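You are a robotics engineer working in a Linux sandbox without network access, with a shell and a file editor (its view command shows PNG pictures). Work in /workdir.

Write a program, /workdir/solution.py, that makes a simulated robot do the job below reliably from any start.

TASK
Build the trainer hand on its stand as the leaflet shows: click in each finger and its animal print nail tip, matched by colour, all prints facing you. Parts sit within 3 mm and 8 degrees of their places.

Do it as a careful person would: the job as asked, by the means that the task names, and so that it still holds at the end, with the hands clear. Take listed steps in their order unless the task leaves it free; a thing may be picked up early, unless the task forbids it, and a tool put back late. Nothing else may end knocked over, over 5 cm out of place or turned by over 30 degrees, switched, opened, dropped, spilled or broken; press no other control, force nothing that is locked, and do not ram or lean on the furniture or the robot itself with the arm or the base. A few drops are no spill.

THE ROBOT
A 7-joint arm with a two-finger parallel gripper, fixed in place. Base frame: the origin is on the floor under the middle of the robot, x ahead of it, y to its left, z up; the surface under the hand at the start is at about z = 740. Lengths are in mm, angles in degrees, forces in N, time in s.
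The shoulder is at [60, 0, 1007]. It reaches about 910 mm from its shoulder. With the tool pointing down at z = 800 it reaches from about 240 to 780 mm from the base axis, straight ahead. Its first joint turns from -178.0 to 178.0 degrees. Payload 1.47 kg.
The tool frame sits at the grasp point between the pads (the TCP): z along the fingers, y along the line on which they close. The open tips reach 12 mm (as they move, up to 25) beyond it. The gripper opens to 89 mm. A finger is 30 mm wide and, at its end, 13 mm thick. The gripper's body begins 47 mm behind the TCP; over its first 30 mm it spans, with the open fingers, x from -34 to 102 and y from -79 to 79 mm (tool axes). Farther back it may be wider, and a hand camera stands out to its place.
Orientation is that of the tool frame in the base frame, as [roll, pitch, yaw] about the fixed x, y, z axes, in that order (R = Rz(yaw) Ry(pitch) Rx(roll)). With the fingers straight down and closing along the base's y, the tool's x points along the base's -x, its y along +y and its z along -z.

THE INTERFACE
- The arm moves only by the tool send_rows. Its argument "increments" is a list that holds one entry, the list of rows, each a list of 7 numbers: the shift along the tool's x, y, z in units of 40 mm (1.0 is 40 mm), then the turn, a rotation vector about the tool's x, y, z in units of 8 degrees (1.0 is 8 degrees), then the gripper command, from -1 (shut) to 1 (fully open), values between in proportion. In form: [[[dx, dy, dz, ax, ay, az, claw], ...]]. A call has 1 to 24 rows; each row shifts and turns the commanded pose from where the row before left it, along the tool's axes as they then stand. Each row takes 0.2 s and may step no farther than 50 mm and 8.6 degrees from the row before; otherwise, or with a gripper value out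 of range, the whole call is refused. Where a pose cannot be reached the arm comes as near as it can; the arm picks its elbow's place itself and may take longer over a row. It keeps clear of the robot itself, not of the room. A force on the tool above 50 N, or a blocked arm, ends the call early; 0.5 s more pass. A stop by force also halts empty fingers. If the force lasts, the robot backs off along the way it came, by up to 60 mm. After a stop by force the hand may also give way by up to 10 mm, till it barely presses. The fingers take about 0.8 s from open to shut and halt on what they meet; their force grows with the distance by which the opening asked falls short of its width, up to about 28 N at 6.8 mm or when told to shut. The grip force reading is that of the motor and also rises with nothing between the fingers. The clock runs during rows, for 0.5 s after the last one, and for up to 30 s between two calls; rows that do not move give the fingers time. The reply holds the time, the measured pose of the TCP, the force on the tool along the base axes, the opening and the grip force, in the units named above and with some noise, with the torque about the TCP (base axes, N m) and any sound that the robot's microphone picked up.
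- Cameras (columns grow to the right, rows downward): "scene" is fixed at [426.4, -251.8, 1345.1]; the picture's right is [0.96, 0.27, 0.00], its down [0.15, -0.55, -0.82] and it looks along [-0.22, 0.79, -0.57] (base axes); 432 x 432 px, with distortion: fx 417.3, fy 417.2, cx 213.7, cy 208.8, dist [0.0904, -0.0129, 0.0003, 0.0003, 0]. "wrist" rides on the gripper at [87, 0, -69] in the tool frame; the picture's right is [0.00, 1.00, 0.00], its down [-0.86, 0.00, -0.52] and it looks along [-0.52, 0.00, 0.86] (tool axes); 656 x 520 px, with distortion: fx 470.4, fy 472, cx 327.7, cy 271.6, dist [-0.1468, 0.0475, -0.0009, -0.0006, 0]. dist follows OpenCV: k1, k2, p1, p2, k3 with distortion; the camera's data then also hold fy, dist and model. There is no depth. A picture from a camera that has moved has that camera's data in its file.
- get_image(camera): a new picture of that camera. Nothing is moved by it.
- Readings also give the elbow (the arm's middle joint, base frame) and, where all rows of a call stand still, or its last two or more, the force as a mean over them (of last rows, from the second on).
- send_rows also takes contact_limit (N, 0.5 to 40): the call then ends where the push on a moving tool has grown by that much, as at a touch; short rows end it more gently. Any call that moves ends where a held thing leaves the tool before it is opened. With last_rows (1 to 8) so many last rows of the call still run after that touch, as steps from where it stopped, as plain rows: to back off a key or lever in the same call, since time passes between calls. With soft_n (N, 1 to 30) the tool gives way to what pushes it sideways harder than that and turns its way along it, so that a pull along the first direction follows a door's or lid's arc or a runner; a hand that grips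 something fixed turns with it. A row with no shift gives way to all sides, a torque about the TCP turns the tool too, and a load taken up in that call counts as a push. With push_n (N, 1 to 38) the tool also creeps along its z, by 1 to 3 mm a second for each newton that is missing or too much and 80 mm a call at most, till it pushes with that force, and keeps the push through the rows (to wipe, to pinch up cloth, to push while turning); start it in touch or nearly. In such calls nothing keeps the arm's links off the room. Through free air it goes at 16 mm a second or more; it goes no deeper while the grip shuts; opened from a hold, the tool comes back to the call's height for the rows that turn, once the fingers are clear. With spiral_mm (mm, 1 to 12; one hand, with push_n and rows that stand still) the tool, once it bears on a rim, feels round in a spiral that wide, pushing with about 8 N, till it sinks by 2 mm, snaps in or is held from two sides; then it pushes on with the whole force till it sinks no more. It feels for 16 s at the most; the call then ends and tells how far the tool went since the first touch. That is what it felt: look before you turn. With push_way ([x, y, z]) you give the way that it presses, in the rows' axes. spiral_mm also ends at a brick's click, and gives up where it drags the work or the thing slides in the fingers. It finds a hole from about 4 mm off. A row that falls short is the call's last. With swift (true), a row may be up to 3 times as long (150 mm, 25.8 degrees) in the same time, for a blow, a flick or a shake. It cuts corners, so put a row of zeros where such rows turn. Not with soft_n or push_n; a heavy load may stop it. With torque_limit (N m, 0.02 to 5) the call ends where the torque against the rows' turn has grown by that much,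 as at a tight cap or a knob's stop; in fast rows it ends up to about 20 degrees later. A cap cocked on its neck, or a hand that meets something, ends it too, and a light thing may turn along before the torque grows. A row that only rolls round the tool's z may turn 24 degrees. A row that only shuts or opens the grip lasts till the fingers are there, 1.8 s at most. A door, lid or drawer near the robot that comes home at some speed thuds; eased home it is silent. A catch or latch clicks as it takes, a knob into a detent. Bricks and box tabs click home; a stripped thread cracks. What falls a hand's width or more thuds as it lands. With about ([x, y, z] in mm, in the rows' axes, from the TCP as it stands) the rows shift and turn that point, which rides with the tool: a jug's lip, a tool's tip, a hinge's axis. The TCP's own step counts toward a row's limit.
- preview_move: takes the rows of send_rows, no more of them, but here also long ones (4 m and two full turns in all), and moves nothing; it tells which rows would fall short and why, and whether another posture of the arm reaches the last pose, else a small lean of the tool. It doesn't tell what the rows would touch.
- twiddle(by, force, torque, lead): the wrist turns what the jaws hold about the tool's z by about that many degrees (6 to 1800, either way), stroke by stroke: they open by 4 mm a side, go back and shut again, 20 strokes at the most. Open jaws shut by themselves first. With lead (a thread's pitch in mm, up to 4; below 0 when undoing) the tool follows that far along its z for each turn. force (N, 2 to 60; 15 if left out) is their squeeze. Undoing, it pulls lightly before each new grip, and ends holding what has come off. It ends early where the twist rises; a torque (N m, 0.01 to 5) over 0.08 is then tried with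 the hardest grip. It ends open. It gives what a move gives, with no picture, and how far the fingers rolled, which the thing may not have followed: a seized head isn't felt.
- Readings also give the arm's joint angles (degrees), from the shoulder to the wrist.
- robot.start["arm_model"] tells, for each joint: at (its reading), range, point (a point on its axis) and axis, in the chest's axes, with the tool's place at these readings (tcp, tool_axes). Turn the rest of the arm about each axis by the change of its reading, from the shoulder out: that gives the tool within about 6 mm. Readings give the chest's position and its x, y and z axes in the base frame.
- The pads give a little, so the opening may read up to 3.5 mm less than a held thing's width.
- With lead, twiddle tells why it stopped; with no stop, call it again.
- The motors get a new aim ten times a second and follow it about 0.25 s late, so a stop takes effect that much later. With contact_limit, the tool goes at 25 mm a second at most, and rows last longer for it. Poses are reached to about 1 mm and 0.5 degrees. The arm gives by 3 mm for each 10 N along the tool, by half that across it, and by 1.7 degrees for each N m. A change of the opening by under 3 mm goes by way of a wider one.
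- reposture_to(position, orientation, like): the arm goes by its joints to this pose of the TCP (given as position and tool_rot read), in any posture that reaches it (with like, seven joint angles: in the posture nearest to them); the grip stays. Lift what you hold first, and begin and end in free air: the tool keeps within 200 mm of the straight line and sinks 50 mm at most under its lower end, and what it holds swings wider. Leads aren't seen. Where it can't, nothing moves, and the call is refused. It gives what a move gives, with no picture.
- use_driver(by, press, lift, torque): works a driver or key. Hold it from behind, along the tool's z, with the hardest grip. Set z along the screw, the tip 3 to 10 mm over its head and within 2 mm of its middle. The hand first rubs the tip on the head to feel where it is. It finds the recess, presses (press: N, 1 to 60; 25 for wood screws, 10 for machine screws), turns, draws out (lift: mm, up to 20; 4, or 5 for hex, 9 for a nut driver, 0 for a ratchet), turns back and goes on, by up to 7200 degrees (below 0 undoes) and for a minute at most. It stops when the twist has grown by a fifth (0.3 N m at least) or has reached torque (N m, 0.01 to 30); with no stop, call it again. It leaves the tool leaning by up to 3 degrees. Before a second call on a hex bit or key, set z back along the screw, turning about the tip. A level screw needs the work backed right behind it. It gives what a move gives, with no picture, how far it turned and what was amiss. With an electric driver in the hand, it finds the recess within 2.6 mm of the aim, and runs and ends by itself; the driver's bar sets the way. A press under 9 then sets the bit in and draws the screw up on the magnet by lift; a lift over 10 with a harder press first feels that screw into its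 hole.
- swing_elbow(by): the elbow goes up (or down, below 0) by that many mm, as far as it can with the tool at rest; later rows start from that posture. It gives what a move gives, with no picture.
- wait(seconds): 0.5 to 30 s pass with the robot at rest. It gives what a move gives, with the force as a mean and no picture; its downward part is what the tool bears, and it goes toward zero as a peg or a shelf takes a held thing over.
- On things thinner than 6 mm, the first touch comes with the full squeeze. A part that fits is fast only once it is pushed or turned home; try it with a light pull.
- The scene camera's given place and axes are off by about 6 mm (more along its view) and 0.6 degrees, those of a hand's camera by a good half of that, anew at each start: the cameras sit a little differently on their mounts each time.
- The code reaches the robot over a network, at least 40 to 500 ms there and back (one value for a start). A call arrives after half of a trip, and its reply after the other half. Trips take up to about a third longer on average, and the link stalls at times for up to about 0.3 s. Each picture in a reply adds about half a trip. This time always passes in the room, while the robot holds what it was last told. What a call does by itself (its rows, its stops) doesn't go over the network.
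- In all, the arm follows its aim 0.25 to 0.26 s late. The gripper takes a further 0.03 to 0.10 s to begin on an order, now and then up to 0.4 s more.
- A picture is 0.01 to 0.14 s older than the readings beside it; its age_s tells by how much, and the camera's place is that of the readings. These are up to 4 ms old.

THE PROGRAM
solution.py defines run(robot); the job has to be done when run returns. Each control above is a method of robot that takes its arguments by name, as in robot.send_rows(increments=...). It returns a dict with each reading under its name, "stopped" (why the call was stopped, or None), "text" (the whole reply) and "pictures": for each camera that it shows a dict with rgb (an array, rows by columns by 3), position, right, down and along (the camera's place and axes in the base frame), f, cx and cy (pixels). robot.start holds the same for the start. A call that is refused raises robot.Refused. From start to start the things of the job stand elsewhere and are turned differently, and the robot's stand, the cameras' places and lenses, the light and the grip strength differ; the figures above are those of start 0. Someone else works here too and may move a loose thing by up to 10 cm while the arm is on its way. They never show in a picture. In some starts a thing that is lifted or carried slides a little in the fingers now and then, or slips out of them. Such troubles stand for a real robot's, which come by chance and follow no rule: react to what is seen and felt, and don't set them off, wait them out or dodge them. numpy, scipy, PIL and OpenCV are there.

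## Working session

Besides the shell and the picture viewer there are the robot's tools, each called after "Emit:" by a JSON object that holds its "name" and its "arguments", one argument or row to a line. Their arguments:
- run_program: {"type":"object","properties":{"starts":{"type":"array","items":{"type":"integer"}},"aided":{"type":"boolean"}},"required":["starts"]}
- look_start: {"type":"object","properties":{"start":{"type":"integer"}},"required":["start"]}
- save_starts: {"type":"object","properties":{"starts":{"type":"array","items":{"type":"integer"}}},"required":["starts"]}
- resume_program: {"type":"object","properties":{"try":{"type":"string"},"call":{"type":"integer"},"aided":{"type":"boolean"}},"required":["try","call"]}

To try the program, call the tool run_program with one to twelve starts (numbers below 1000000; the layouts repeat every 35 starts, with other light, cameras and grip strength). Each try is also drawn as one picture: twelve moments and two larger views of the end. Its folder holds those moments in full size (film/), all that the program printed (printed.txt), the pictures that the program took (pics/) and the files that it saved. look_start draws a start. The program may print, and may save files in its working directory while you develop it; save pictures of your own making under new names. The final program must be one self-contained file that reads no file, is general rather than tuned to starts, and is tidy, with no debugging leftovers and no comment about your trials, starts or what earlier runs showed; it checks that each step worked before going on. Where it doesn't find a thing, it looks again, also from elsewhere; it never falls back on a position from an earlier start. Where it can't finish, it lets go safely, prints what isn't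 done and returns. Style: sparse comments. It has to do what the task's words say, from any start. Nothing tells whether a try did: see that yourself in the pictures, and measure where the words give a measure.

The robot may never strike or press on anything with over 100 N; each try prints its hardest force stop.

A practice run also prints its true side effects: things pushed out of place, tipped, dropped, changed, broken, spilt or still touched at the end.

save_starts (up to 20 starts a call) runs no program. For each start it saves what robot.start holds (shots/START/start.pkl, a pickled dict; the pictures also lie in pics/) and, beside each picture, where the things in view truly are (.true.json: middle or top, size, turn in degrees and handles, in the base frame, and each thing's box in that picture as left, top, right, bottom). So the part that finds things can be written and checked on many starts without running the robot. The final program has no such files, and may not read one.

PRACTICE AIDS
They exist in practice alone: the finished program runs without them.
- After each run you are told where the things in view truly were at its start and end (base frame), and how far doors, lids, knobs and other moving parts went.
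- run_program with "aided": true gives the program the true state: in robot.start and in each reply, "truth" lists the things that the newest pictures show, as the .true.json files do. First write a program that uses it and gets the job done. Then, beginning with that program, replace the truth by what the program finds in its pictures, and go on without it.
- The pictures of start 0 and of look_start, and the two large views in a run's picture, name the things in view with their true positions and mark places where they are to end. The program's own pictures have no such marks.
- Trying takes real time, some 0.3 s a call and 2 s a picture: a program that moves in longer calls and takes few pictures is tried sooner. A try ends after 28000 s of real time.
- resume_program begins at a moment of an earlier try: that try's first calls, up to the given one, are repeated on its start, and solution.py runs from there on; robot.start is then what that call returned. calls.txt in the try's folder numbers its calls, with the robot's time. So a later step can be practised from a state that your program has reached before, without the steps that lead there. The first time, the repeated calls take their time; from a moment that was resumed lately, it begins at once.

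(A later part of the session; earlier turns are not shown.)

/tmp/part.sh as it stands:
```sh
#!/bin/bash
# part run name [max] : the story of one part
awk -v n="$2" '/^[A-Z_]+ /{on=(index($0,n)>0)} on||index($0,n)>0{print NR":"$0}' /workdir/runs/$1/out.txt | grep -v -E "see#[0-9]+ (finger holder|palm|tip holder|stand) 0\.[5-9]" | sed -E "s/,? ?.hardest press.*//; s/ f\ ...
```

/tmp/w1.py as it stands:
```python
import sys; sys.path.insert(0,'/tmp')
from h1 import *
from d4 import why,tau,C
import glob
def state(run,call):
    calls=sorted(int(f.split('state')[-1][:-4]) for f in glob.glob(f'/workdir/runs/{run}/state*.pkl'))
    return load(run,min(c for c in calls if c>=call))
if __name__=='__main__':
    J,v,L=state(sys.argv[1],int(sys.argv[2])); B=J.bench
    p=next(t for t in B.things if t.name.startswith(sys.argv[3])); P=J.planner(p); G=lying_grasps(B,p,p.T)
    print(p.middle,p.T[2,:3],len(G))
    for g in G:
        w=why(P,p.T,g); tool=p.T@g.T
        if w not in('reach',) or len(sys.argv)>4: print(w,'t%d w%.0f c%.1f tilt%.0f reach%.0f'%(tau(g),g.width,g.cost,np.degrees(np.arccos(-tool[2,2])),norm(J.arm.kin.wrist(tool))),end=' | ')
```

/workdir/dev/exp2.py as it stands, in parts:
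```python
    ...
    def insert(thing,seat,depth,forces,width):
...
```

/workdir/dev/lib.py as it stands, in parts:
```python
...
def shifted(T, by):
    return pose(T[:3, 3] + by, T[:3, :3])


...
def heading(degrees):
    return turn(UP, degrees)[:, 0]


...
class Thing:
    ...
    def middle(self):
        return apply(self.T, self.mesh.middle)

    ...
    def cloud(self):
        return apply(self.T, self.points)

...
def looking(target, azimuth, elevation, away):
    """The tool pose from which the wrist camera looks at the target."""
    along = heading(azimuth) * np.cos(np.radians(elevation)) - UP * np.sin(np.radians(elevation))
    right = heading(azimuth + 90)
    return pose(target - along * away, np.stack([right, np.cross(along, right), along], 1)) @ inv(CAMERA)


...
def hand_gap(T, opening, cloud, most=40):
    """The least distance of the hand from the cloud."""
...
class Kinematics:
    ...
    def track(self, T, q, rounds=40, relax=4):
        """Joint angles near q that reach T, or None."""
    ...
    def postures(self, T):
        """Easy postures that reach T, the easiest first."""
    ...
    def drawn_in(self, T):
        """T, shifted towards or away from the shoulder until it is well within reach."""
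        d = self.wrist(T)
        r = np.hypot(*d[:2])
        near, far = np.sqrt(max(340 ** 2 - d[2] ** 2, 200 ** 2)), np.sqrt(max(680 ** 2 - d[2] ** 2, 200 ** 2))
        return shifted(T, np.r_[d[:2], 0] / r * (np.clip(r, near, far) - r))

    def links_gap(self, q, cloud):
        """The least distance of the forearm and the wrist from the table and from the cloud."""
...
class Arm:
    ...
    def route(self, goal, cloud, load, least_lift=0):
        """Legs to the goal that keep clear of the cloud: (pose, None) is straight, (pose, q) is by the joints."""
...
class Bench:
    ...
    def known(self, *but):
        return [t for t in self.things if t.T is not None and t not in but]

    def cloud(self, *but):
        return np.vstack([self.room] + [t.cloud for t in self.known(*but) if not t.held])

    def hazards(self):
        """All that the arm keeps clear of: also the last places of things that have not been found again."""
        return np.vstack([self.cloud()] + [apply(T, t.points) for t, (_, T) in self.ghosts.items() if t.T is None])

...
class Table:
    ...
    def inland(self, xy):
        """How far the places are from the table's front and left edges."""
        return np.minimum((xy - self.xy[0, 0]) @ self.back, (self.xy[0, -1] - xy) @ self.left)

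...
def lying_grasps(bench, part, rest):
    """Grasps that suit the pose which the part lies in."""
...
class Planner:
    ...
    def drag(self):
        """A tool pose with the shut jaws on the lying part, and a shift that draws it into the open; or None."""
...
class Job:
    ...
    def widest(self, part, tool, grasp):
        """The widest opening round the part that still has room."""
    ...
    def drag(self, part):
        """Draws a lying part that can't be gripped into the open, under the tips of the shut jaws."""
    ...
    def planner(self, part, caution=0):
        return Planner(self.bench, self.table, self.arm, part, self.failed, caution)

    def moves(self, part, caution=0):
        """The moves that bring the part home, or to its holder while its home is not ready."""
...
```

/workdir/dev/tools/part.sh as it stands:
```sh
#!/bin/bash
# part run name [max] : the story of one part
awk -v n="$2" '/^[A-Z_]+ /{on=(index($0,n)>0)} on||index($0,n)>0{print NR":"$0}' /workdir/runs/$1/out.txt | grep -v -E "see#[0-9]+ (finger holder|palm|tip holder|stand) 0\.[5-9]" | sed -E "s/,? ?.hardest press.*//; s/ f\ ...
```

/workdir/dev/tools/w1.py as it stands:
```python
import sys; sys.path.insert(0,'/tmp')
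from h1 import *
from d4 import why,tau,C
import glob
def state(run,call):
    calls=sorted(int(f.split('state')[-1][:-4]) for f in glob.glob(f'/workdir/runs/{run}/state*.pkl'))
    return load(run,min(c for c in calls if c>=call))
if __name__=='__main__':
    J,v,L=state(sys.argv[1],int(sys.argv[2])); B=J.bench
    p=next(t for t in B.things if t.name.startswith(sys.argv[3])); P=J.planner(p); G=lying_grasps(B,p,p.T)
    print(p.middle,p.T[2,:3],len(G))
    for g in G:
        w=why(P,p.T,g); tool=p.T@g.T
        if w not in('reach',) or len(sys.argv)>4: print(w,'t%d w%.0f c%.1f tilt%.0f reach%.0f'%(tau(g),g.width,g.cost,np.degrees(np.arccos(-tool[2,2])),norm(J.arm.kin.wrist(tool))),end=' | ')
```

```bash
cd /workdir/dev; cat > /tmp/q2.py <<'EOF'
import sys; sys.path.insert(0,'/tmp')
from w1 import *
J,v,L=state('026_start146',582); t=J.table
print(t.yaw,t.xy[0,0],t.xy[0,-1],t.xy[0,0]@t.back)
for i in range(580,590):
    n,kw,r=L[i]
    if 'position' in r: print(i,n,len(kw.get('increments',[[]])[0]),r['clock'],r['position'],r['tool_rot'],r['opening'],r['stopped'],t.inland(np.array(r['position'][:2])).round(),r['joint angles'],r.get('heard'))
J,v,L=state('026_start140',400); t=J.table
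for i in range(415,428):
    n,kw,r=L[i]
    if 'position' in r: print(i,n,len(kw.get('increments',[[]])[0]),r['clock'],r['position'],r['tool_rot'],r['opening'],r['stopped'],t.inland(np.array(r['position'][:2])).round(),r.get('heard'),[ (x['centre']) for x in r.get('truth',[]) if 'leopard' in x['name']])
EOF
/tmp/py /tmp/q2.py; cat /tmp/h1.py | head -30; cat /tmp/d4.py | head -40
```

```text
-44.999996185302734 [ 777.47 -212.47] [-170.05  735.05] 399.5153250148033
580 send_rows 12 1153.3 [319.7, 316.2, 765.1] [179.9, -0.1, 18.4] 26.0 stopped in row 9: the force on the tool changed by as much as was asked; the commanded pose now lies on the row's line, as far along as the tool got 50.0 [36.0, 12.0, 13.9, 141.7, -6.6, 26.8, 37.1] None
581 send_rows 2 1154.8 [319.7, 316.3, 765.3] [179.9, -0.1, 18.4] 13.9 None 50.0 [36.0, 12.0, 13.9, 141.7, -6.6, 26.8, 37.1] None
582 send_rows 5 1156.5 [319.6, 315.8, 810.6] [180.0, 0.3, 18.4] 13.9 None 50.0 [34.9, 4.6, 15.5, 140.8, -1.9, 35.0, 33.5] None
583 send_rows 19 1163.0 [112.7, 507.6, 791.2] [179.8, 0.2, -11.4] 3.0 None 39.0 [57.6, 25.3, 27.4, 118.4, -17.3, 40.3, 107.5] None
584 send_rows 3 1164.3 [113.2, 508.0, 822.4] [179.9, 0.2, -11.4] 3.0 None 40.0 [56.4, 21.6, 29.0, 117.7, -14.5, 44.2, 105.5] None
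585 send_rows 1 1165.2 [112.8, 507.6, 842.9] [179.9, 0.2, -11.4] 3.0 None 39.0 [55.7, 19.2, 29.9, 117.1, -12.7, 47.0, 104.4] None
586 send_rows 1 1166.1 [111.9, 507.8, 842.8] [179.9, 0.2, -11.4] 3.0 None 39.0 [55.8, 19.2, 29.9, 117.0, -12.7, 47.0, 104.4] None
587 send_rows 2 1168.0 [112.3, 506.7, 902.3] [-179.9, 0.2, -11.4] 88.9 None 38.0 [54.3, 13.1, 31.6, 114.0, -8.2, 54.9, 101.4] thud, thud
588 reposture_to 0 1170.9 [68.8, 512.4, 1073.9] [179.9, -41.2, 89.1] 88.9 None 11.0 [85.5, -19.2, 3.5, 137.0, 2.7, 20.9, -2.0] None
589 send_rows 2 1172.0 [68.8, 512.5, 1073.7] [-180.0, -41.2, 88.9] 88.9 None 12.0 [85.5, -19.1, 3.5, 137.0, 2.7, 20.9, -1.9] None
415 send_rows 2 757.7 [116.4, 515.5, 911.2] [178.6, 41.3, 57.1] 13.3 None 106.0 None [[102.0, 493.0, 894.0]]
416 send_rows 12 760.7 [116.3, 516.2, 905.9] [178.6, 41.3, 57.1] 13.3 stopped in row 12: the force on the tool changed by as much as was asked; the commanded pose now lies on the row's line, as far along as the tool got 107.0 None [[102.0, 493.0, 889.0]]
417 send_rows 1 761.6 [117.1, 516.2, 908.8] [178.6, 41.3, 57.1] 13.3 None 107.0 None [[103.0, 493.0, 892.0]]
418 send_rows 2 762.6 [117.3, 516.2, 911.3] [179.1, 41.6, 57.9] 13.3 None 107.0 None [[103.0, 493.0, 894.0]]
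419 send_rows 2 763.7 [117.1, 517.3, 911.0] [178.6, 41.3, 57.6] 13.3 None 108.0 None [[103.0, 494.0, 894.0]]
420 send_rows 2 764.7 [116.8, 516.7, 911.6] [178.6, 41.3, 57.1] 13.3 None 107.0 None [[103.0, 494.0, 895.0]]
421 send_rows 12 767.7 [117.1, 517.1, 905.5] [178.6, 41.3, 57.0] 13.3 stopped in row 12: the force on the tool changed by as much as was asked; the commanded pose now lies on the row's line, as far along as the tool got 108.0 None [[103.0, 494.0, 889.0]]
422 send_rows 1 768.9 [116.8, 516.3, 906.2] [178.6, 41.3, 57.1] 20.9 None 107.0 thud [[19.0, 405.0, 520.0]]
423 send_rows 1 769.8 [116.8, 516.3, 906.2] [178.6, 41.3, 57.0] 20.9 None 107.0 thud, thud [[-67.0, 284.0, 2.0]]
424 send_rows 7 771.8 [117.3, 516.6, 951.6] [178.6, 41.3, 57.1] 20.9 None 108.0 None [[-67.0, 284.0, 2.0]]
426 reposture_to 0 779.1 [99.5, 498.4, 964.0] [-179.9, -12.6, -35.1] 20.9 None 82.0 None []
427 send_rows 2 780.1 [99.8, 498.6, 963.7] [-179.7, -12.4, -35.1] 23.5 None 82.0 None []
from harness import *
import lib
def load(run,call):
    L=spied(run); r=Rb(); r.start=L[0][2]; J=Job(r); restore(J,pickle.load(open(f'/workdir/runs/{run}/state{call}.pkl','rb')))
    k=next(i for i in range(call+1,len(L)) if L[i][0]=='get_image'); o=next(L[i][2]['opening'] for i in range(k,0,-1) if 'opening' in L[i][2])
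    return J,View(L[k][2]['pictures']['wrist'],o,J.arm.mount,J.arm.tint),L
class Rb: pass
def crop(view,things,others,t):
    im=overlay(view,things,others); c=np.clip(view.pixels(apply(view.parent(t),t.middle))*2,[260,260],[1052,780]).astype(int)
    return im[c[1]-260:c[1]+260,c[0]-260:c[0]+260][::-1,::-1,::-1]
if __name__=='__main__':
    J,v,L=load('018_start8',371); B,p=J.bench,J.load; T0=p.T; ims=[]
    print(untwist(T0))
    for d in (SQUARE_IN_HAND,np.array([2,1,3,2,3,1.]),IN_HAND):
        out=[]
        for T in [T0]+B.variants(p,[v]):
            p.T=T; s=refine([(p,[v],d)],B.known(),(10,6,3,2,2))[0]; out.append((s,likeness(p,p.T[None],B.sights(p,[v]))[0],p.T)); 
        p.T=T0
        for s,l,T in out: print('%.2f %.2f'%(s,l),apply(T,p.mesh.middle)-p.middle,turn_of(T@inv(T0)))
        print()
        p.T=max(out,key=lambda o:o[0]+.3*o[1])[2]; ims.append(crop(v,[p],B.known(),p)); p.T=T0
    cv2.imwrite('/tmp/m.jpg',np.hstack(ims))
from simplan import *
import collections
def why(P,T,g,least=0.9):
    tool=P.tool_at(T,g); above=shifted(tool,UP*HOVER); k=P.kin; opening=min(g.width+7,89)
    if tool[2,2]>-.2: return 'up'
    r=max(norm(k.wrist(tool)),norm(k.wrist(above)))
    if r>REACH: return 'reach'
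    h=hand_heights(tool,g.width); touch=g.touch and T[2,2]<.9
    if h[:2].min()<least-2*touch: return 'jawlow'
    if h[2:].min()<least+3.5: return 'low%d'%h.argmin()
    for t in P.bench.known(P.part)+[None]:
        c=t.cloud if t else P.bench.room
        for hh in (0,20,45):
            if hand_gap(shifted(tool,UP*hh),opening,c,8)<least:
                m,hf=hand_boxes(opening); Q=(c-tool[:3,3]-UP*hh)@tool[:3,:3]
                return 'hit %s b%d'%(t.name[:8] if t else 'room',np.argmin([norm(np.maximum(abs(Q-a)-b,0),axis=1).min() for a,b in zip(m,hf)]))
    own=apply(tool@inv(g.T),P.part.points)
    if min(hand_gap(shifted(tool,UP*hh),opening,own) for hh in (0,10,25,HOVER))<.4: return 'self'
    Q=k.postures(tool)
    if not Q: return 'noposture'
    if max(k.links_gap(q,P.cloud) for q in Q)<=8: return 'links'
    return 'ok' if P.effort(T,g)<99 else 'above'
def tau(g): return round(np.degrees(np.arccos(-g.T[2,2])))
C=lambda it:dict(collections.Counter(it))
if __name__=='__main__':
  for s,c in [(1,1),(3,0),(5,4),(6,1),(7,0),(7,4),(12,1),(31,1),(32,0)]:
    J=job_for(s); B,tab,kin=J.bench,J.table,J.arm.kin
    B.stand.put(upright(B.stand.T[:3,3],J.front())); B.palm.put(B.stand.T@pose([0,0,18]),B.stand)
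    p=B.fingers[c]; P=J.planner(p); G=lying_grasps(B,p,p.T); goal=B.palm.T@pose(SOCKETS[c])
    print(s,p.name,len(G),'up',p.T[2,:3],'start',C(why(P,p.T,g) for g in G))
    print('   ok at start',sorted(tau(g) for g in G if why(P,p.T,g)=='ok'))
    print('   goal',C(why(P,goal,g) for g in G), sorted(tau(g) for g in G if why(P,goal,g)=='ok'))
    print('   top', C(why(P,goal,g) for g in top_grasps(B,p) if g.square))
    for h,T in B.holes(p,(0,180)):
        print('   hole r%d'%norm((T[:3,3]-kin.shoulder)[:2]),C(why(P,T,g) for g in G if why(P,p.T,g)=='ok'), C(why(P,T,g) for g in top_grasps(B,p)).get('ok'))
```

```bash
cd /workdir/dev; cat > /tmp/q3.py <<'EOF'
import sys; sys.path.insert(0,'/tmp')
from w1 import *
def explain(J,goal):
    A=J.arm; kin=A.kin; cloud=J.bench.hazards(); ends=kin.postures(goal); load=J.load
    print('goal',goal[:3,3],'tilt',np.degrees(np.arccos(-goal[2,2])).round(),'ends',[np.degrees(q).round() for q in ends],'q',np.degrees(A.q).round())
    print('first',A.gap(A.aim,A.q,cloud,load),'last',[A.gap(goal,q,cloud,load) for q in ends], 'hand',hand_gap(goal,A.width,cloud),'links',[kin.links_gap(q,cloud) for q in ends],'nogh',[A.gap(goal,q,J.bench.cloud(),load) for q in ends])
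    for lift in (30,60,100,150,200,260):
        B=kin.drawn_in(shifted(goal,UP*lift)); q=kin.track(B,ends[0])
        print(lift,B[:3,3]-goal[:3,3],None if q is None else (np.degrees(q).round(),round(hand_gap(B,A.width,cloud)),round(kin.links_gap(q,cloud))))
    print(A.route(goal,cloud,load) is not None)
if __name__=='__main__':
    J,v,L=state('026_start143',520); p=J.bench.nails[1]; g=J.moves(p)[0][0]; tool=p.T@g.T; J.arm.width=J.widest(p,tool,g)
    explain(J,shifted(tool,UP*HOVER))
    J,v,L=state('026_start143',951); p=J.bench.nails[0]; tool,by=J.planner(p).drag(); J.arm.width=0
    explain(J,shifted(tool,UP*HOVER))
EOF
/tmp/py /tmp/q3.py; grep -n -B3 -E "did not get there|looked over" ../runs/026_start14[69]/out.txt | cut -c1-200
```

```text
goal [442.04 303.83 811.28] tilt 57.0 ends [] q [ 38.  18.   0. 118.  -1.  43.  26.]
first 12.355362473271866 last [] hand 9.147300198500119 links [] nogh []
../runs/026_start146/out.txt-554- plan snake nail tip [] 0.4s
../runs/026_start146/out.txt-555- plan tiger nail tip [] 0.3s
../runs/026_start146/out.txt-556-DRAG snake nail tip @1847s call 906
../runs/026_start146/out.txt:557:  !! TROUBLE the arm did not get there 1847s p[269.5, 403.0, 825.7] f[ 0.2 -0.4 -0.2] m[0.03, -0.02, -0.02] o88.7 {}
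--
../runs/026_start149/out.txt-427-   see#92 leopard nail tip 0.92 d[0.1 -0.0 -0.2] r[-1.2 0.2 2.4] 
../runs/026_start149/out.txt-428- plan leopard nail tip ['table t133 w12 c0.0', 'thumb t32 w12 c0.0'] 2.1s
../runs/026_start149/out.txt-429-TAKE leopard nail tip @1309s call 804
../runs/026_start149/out.txt:430:  !! TROUBLE the arm did not get there 1309s p[78.1, 396.0, 824.7] f[-0.   0.6 -0.2] m[0.01, 0.02, 0.01] o89.0 {}
--
../runs/026_start149/out.txt-457-      {} dz1.9 1410s p[108.8, 430.9, 770.3] f[ 0.4 -0.1  2.8] m[-0.02, 0.01, -0.01] o0.0 {}
../runs/026_start149/out.txt-458-  !! TROUBLE the jaws missed the leopard nail tip 1411s p[108.6, 430.6, 770.3] f[0.  0.  0.5] m[0.02, 0.01, 0.01] o20.0 {}
../runs/026_start149/out.txt-459-SURVEY  @1413s call 865
../runs/026_start149/out.txt:460:  !! TROUBLE the table could not be looked over 1414s p[109.7, 428.8, 817.3] f[-0.2  0.   0. ] m[0.03, -0.02, 0.01] o20.0 {}
--
../runs/026_start149/out.txt-479-      {} dz2.2 1483s p[108.7, 429.9, 770.5] f[ 0.  -0.5  3.3] m[-0.05, 0.0, -0.02] o0.1 {}
../runs/026_start149/out.txt-480-  !! TROUBLE the jaws missed the leopard nail tip 1484s p[108.7, 429.7, 770.5] f[ 0.4 -0.1  0.1] m[0.0, -0.02, -0.02] o18.8 {}
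../runs/026_start149/out.txt-481-SURVEY  @1486s call 906
../runs/026_start149/out.txt:482:  !! TROUBLE the table could not be looked over 1487s p[108.6, 429.3, 818.0] f[ 0.3 -0.4  0.1] m[0.0, 0.02, -0.01] o18.8 {}
--
../runs/026_start149/out.txt-577-      {} dz2.5 1796s p[109.3, 430.6, 770.6] f[ 0.4 -0.6  3.5] m[-0.06, 0.01, 0.01] o0.0 {}
../runs/026_start149/out.txt-578-  !! TROUBLE the jaws missed the leopard nail tip 1797s p[109.2, 430.4, 770.7] f[-0.1 -0.1  0.6] m[0.04, -0.01, -0.01] o18.0 {}
../runs/026_start149/out.txt-579-SURVEY  @1799s call 1075
../runs/026_start149/out.txt:580:  !! TROUBLE the table could not be looked over 1800s p[107.9, 429.5, 817.6] f[-0.2  0.1 -0.2] m[0.0, 0.01, 0.0] o18.0 {}
../runs/026_start149/out.txt-581-SURVEY  @1805s call 1078
../runs/026_start149/out.txt:582:  !! TROUBLE the table could not be looked over 1806s p[111.0, 430.6, 867.6] f[ 0.1 -0.   0.2] m[-0.04, -0.02, -0.01] o89.0 {}Traceback (most recent call last):
  File "/tmp/q3.py", line 13, in <module>
    explain(J,shifted(tool,UP*HOVER))
    ~~~~~~~^^^^^^^^^^^^^^^^^^^^^^^^^^
  File "/tmp/q3.py", line 8, in explain
    B=kin.drawn_in(shifted(goal,UP*lift)); q=kin.track(B,ends[0])
                                                         ~~~~^^^
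IndexError: list index out of range
```

```bash
cd /workdir/dev; cat > /tmp/q4.py <<'EOF'
import sys; sys.path.insert(0,'/tmp')
from q3 import *
def ex(J,g):
    try: explain(J,g)
    except IndexError: pass
J,v,L=state('026_start143',951); p=J.bench.nails[0]; tool,by=J.planner(p).drag(); J.arm.width=0
ex(J,shifted(tool,UP*HOVER))
J,v,L=state('026_start146',906); p=J.bench.nails[3]; tool,by=J.planner(p).drag(); J.arm.width=0
ex(J,shifted(tool,UP*HOVER))
J,v,L=state('026_start149',804); p=J.bench.nails[0]; g=J.moves(p)[0][0]; tool=p.T@g.T; J.arm.width=J.widest(p,tool,g)
ex(J,shifted(tool,UP*HOVER))
J,v,L=state('026_start149',865);  J.arm.width=89
point = heading(55) * 610 + [J.arm.kin.shoulder[0], 0, TABLE]
ex(J,looking(point,235,100,450)); print([hand_gap(shifted(J.arm.aim,UP*z),89,J.bench.hazards()) for z in range(0,200,20)],[hand_gap(shifted(J.arm.aim,UP*z),20,J.bench.hazards()) for z in range(0,200,20)])
EOF
/tmp/py /tmp/q4.py; /tmp/part.sh 026_start145 zebra 1 30;  /tmp/part.sh 026_start145 snake 1 30; /tmp/part.sh 026_start145 tiger 1 30
```

```text
goal [243.89 441.32 815.88] tilt 35.0 ends [array([ 82.,  33.,  -5.,  99., -21.,  76., 147.])] q [ 30.   1.  10. 128.  -2.  51.  76.]
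first 40.0 last [np.float64(6.143495334346792)] hand 6.143495334346792 links [np.float64(84.82911482103782)] nogh [np.float64(6.143495334346792)]
30 [ 0.  0. 30.] (array([ 81.,  30.,  -4.,  98., -21.,  80., 147.]), 0, 100)
60 [ 0.  0. 60.] (array([ 82.,  27.,  -4.,  97., -21.,  83., 145.]), 4, 100)
100 [  0.   0. 100.] (array([ 82.,  25.,  -4.,  94., -21.,  88., 144.]), 16, 100)
150 [  0.   0. 150.] (array([ 82.,  23.,  -4.,  89., -21.,  95., 141.]), 31, 100)
200 [  0.   0. 200.] (array([ 82.,  21.,  -4.,  83., -22., 102., 139.]), 40, 100)
260 [  0.   0. 260.] (array([ 82.,  22.,  -4.,  72., -22., 112., 135.]), 40, 100)
False
goal [314.49 464.61 817.38] tilt 35.0 ends [array([ 19.,  22.,  45., 141.,  25., -13., -45.])] q [ 59.   4.   4. 144. -74.  17. 102.]
first 40.0 last [np.float64(7.070181090041831)] hand 7.070181090041831 links [np.float64(68.20599946940801)] nogh [np.float64(7.070181090041831)]
30 [ 0.  0. 30.] (array([ 14.,  16.,  48., 142.,  19.,  -7., -36.]), 7, 78)
60 [ 0.  0. 60.] (array([ 11.,  10.,  53., 140.,  32.,  -1., -46.]), 5, 93)
100 [  0.   0. 100.] (array([ 28.,   1.,  36., 138.,  42.,   9., -51.]), 7, 100)
150 [  0.   0. 150.] (array([ 33.,  -6.,  29., 136.,  35.,  18., -44.]), 22, 100)
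200 [  0.   0. 200.] (array([ 29., -11.,  30., 132.,  32.,  27., -40.]), 40, 100)
260 [  0.   0. 260.] (array([ 24., -15.,  32., 125.,  31.,  37., -37.]), 40, 100)
False
goal [109.91 424.97 813.49] tilt 44.0 ends [] q [ 84.  -4.  10. 152. -65.  28. 113.]
first 39.15980445219484 last [] hand 14.162894415235934 links [] nogh []
goal [ 353.72  419.61 1073.71] tilt 41.0 ends [array([ 55., -19.,  -0., 137.,  -0.,  21.,   0.])] q [  77.    2.    6.  149.  -14.   16. -154.]
first 2.2707764974834856 last [np.float64(40.0)] hand 40.0 links [100] nogh [np.float64(40.0)]
30 [ 0.  0. 30.] (array([ 55., -20.,  -0., 133.,  -0.,  26.,   0.]), 40, 100)
60 [ 0.  0. 60.] (array([ 55., -21.,  -0., 129.,  -0.,  31.,   0.]), 40, 100)
100 [  0.   0. 100.] (array([ 55., -21.,  -0., 122.,  -0.,  38.,   0.]), 40, 100)
150 [  0.   0. 150.] (array([ 55., -20.,  -0., 113.,  -0.,  46.,   0.]), 40, 100)
200 [  0.   0. 200.] (array([ 55., -18.,  -0., 103.,  -0.,  54.,   0.]), 40, 100)
260 [  0.   0. 260.] (array([ 55., -13.,  -0.,  88.,  -0.,  64.,   0.]), 40, 100)
False
[np.float64(2.2707764974834856), np.float64(2.95029316204322), np.float64(3.8069138415550636), np.float64(4.292075221068657), np.float64(5.1071267862870044), np.float64(7.221016552868748), np.float64(8.415981609306423), np.float64(14.19091286956715), np.float64(22.069880471478072), np.float64(38.098614123580305)] [np.float64(8.989526039291084), np.float64(13.24255958204308), np.float64(13.88492115155832), np.float64(13.596373247215976), np.float64(13.549066746751606), np.float64(15.669372547684581), np.float64(18.42066280779442), np.float64(31.985537375197797), np.float64(40.0), np.float64(40.0)]
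 locate zebraN [401 200 770], -48, [-0.00 0.00 1.00], tip holder TRUE@16 [402 200 771] y-47 t0
 plan zebraN [index t12 w4 c0.8]
532:TAKE zebraN @1997s call 991
 see#110 zebraN 0.76 d[-0.7 0.6 0.2] r[-0.1 -0.2 2.2] 
 plan zebraN [index t12 w4 c0.8]
 cl3 dz0.4 2012s p[402.9, 196.1, 804.6] o22.9 
  dz-0.2 2020s p[402.1, 197.4, 803.0] o2.7 
537:DROP zebraN f0.17 [386 212 983]
  dz-0.1 2028s p[386.3, 212.4, 982.3] o0.0 
 locate zebraN False TRUE@1026 [374 219 742] y-32 t90
 locate zebraN [374 219 742], -31, [-0.01 1.00 -0.03], None TRUE@1026 [374 219 742] y-32 t90
548:EXAMINE zebraN @2068s call 1026
 locate zebraN [374 220 742], -32, [-0.03 1.00 -0.06], None TRUE@1032 [374 219 742] y-32 t90
 see#112 zebraN 0.78 d[0 0 -0.2] r[0.4 -0.2 -0.5] 
 plan zebraN []
 plan snakeN [ring t0 w3 c0.0]
 plan zebraN []
600:DRAG zebraN @2255s call 1110
 locate zebraN [373 219 741], -39, [-0.06 1.00 -0.02], None TRUE@1129 [374 219 742] y-39 t90
614:EXAMINE zebraN @2304s call 1129
 locate zebraN [374 219 742], -39, [-0.09 1.00 -0.01], None TRUE@1135 [374 219 742] y-39 t90
 see#120 zebraN 0.69 d[0.1 0 0.2] r[-0.3 0.1 -0.6] 
 plan zebraN []
629:DRAG zebraN @2353s call 1150
 locate zebraN [373 219 742], -40, [-0.10 0.99 -0.03], None TRUE@1169 [374 219 742] y-39 t90
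643:EXAMINE zebraN @2403s call 1169
 locate zebraN [374 219 743], -39, [-0.11 0.99 -0.01], None TRUE@1177 [374 219 742] y-39 t90
 see#122 zebraN 0.67 d[0 0.0 0] r[-0.7 0.1 -0.3] 
 plan zebraN []
653:DRAG zebraN @2439s call 1185
 locate snakeN [450 149 770], -47, [0.00 -0.00 1.00], tip holder TRUE@16 [450 148 771] y-47 t0
 plan snakeN [ring t0 w3 c0.0]
553:TAKE snakeN @2086s call 1032
 see#113 snakeN 0.84 d[-0.6 0.5 0.1] r[0.2 0.1 2.6] 
 plan snakeN [ring t0 w3 c0.0]
 cl3 dz-0.2 2095s p[448.4, 148.4, 803.9] o23.7 
  dz-0.2 2100s p[448.1, 148.4, 802.9] o2.8 
558:DROP snakeN f0.69 [369 225 1011]
  dz-0.8 2108s p[368.8, 225.7, 1011.2] o0.0 
 locate snakeN False TRUE@1064 [380 210 742] y126 t90
 locate snakeN [381 210 742], 122, [0.00 1.00 -0.01], None TRUE@1064 [380 210 742] y126 t90
570:EXAMINE snakeN @2148s call 1064
 locate snakeN [380 210 742], 125, [0.00 1.00 0.01], None TRUE@1072 [380 210 742] y126 t90
 see#115 snakeN 0.62 d[-0.1 0 0.1] r[-1.9 0.3 -0.7] 
 plan zebraN []
 plan snakeN []
 plan tigerN [middle t0 w3 c0.0]
 plan snakeN []
601:DRAG snakeN @2255s call 1110
 locate snakeN [380 210 742], 126, [0.00 1.00 0.02], None TRUE@1129 [380 210 742] y127 t90
618:EXAMINE snakeN @2318s call 1135
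 locate snakeN [380 210 742], -54, [0.00 -1.00 -0.02], None TRUE@1143 [380 210 742] y127 t90
 see#120 snakeN 0.61 d[0 0.2 0.7] r[0.9 4.3 -179.2] 
 plan zebraN []
 plan snakeN []
630:DRAG snakeN @2353s call 1150
 locate snakeN [380 210 743], 126, [0.02 1.00 -0.01], None TRUE@1169 [380 210 742] y127 t90
647:EXAMINE snakeN @2420s call 1177
 locate snakeN [380 210 743], 127, [0.01 1.00 0.02], None TRUE@1185 [380 210 742] y127 t90
 see#122 snakeN 0.62 d[-0.1 0 -0.2] r[-0.4 -0.2 -0.9] 
 locate tigerN [498 97 770], -50, [0.00 -0.00 1.00], tip holder TRUE@16 [498 97 771] y-47 t0
 plan tigerN [middle t0 w3 c0.0]
576:TAKE tigerN @2172s call 1072
 see#116 tigerN 0.90 d[0.3 0.2 0] r[0.1 0 0.8] 
 plan tigerN [middle t0 w3 c0.0]
 cl3 dz0.2 2186s p[496.9, 97.2, 804.1] o22.9 
  dz0.4 2189s p[498.0, 97.2, 803.3] o2.7 
581:DROP tigerN f0.70 [372 225 1023]
  dz1.8 2198s p[371.6, 224.5, 1023.2] o0.1 
 locate tigerN False TRUE@1097 [699 23 742] y100 t89
 locate tigerN [699 23 742], 98, [0.07 -1.00 0.05], None TRUE@1097 [699 23 742] y100 t89
594:EXAMINE tigerN @2239s call 1104
 locate tigerN [699 23 741], 100, [-0.06 -1.00 0.01], None TRUE@1110 [699 23 742] y100 t89
 see#118 tigerN 0.88 d[0 0.1 -0.1] r[-0.5 0.1 1.9] 
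 plan zebraN []
 plan snakeN []
 plan tigerN []
602:DRAG tigerN @2255s call 1110
 locate tigerN False TRUE@1120 [699 23 742] y100 t89
 locate tigerN [699 23 742], 97, [0.04 -1.00 0.05], None TRUE@1120 [699 23 742] y100 t89
623:EXAMINE tigerN @2336s call 1143
 locate tigerN [698 23 741], 99, [0.09 -0.99 0.04], None TRUE@1150 [699 23 742] y100 t89
 see#120 tigerN 0.93 d[0.1 -0.3 -0.7] r[-2.2 -1.6 -0.4] 
 plan zebraN []
 plan snakeN []
 plan tigerN []
631:DRAG tigerN @2353s call 1150
 locate tigerN False TRUE@1154 [699 23 742] y100 t89
 plan tigerN []
 locate tigerN False TRUE@1197 [699 23 742] y100 t89
```

```bash
cd /workdir/dev; cat > /tmp/q5.py <<'EOF'
import sys; sys.path.insert(0,'/tmp')
from q3 import *
J,v,L=state('026_start145',1110); B=J.bench; t=J.table
for p in (B.nails[1],B.nails[3],B.nails[2]):
    P=J.planner(p); print(p.name,p.middle,'inland',t.inland(p.middle[:2]),'r',norm(p.middle[:2]-[60,0]),C(why(P,p.T,g) for g in lying_grasps(B,p,p.T)),P.drag())
    print('  near',[(x.name,round(cKDTree(x.cloud).query(p.cloud)[0].min())) for x in B.known(p) if cKDTree(x.cloud).query(p.cloud)[0].min()<90], cKDTree(B.room).query(p.cloud)[0].min())
print(t.xy[0,0]@t.back, B.tip_holder.T)
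EOF
/tmp/py /tmp/q5.py; ls ../runs/026_start145/pics | awk -F_ '$1>1095 && $1<1135' | grep png
```

```text
1096_wrist.png
1113_wrist.png
1115_wrist.png
1117_wrist.png
1119_wrist.png
1121_wrist.png
1124_wrist.png
1127_wrist.png
1131_wrist.pngTraceback (most recent call last):
  File "/tmp/q5.py", line 5, in <module>
    P=J.planner(p); print(p.name,p.middle,'inland',t.inland(p.middle[:2]),'r',norm(p.middle[:2]-[60,0]),C(why(P,p.T,g) for g in lying_grasps(B,p,p.T)),P.drag())
                                 ^^^^^^^^
  File "/workdir/dev/lib.py", line 336, in middle
    return apply(self.T, self.mesh.middle)
  File "/workdir/dev/lib.py", line 53, in apply
    return np.asarray(points) @ T[:3, :3].T + T[:3, 3]
                                ~^^^^^^^^
TypeError: 'NoneType' object is not subscriptable
```

```bash
cd /workdir/dev; sed -i 's/state(.026_start145.,1110)/state("026_start145",1150)/; s/^    P=J.planner(p); print/    if p.T is None: continue\n    P=J.planner(p); print/' /tmp/q5.py; ls ../runs/026_start145/state11*; /tmp/py /tmp/q5.py; sed -n 598,606p ../runs/026_start145/out.txt | cut -c1-150
```

```text
../runs/026_start145/state110.pkl
../runs/026_start145/state1104.pkl
../runs/026_start145/state1110.pkl
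../runs/026_start145/state1123.pkl
../runs/026_start145/state1129.pkl
../runs/026_start145/state1135.pkl
../runs/026_start145/state1143.pkl
../runs/026_start145/state1150.pkl
../runs/026_start145/state1163.pkl
../runs/026_start145/state1169.pkl
../runs/026_start145/state1177.pkl
../runs/026_start145/state1185.pkl
../runs/026_start145/state1198.pkl
345.88392153608555 [[  0.69   0.72  -0.   447.77]
 [ -0.72   0.69  -0.   147.9 ]
 [  0.     0.     1.   738.06]
 [  0.     0.     0.     1.  ]]
 plan snake nail tip [] 0.6s
 plan tiger nail tip [] 0.4s
DRAG zebra nail tip @2255s call 1110
DRAG snake nail tip @2255s call 1110
DRAG tiger nail tip @2255s call 1110
SURVEY  @2255s call 1110
   see#118 finger holder 0.79 d[0.1 0.0 0.2] r[-0.0 -0.0 0.1] 
   see#118 tip holder 0.85 d[0.5 -0.0 0.1] r[-0.1 -0.0 -0.1] 
   see#118 palm 0.76 d[-0.6 -0.9 0.5] r[-0.0 0.0 0.5] 
```

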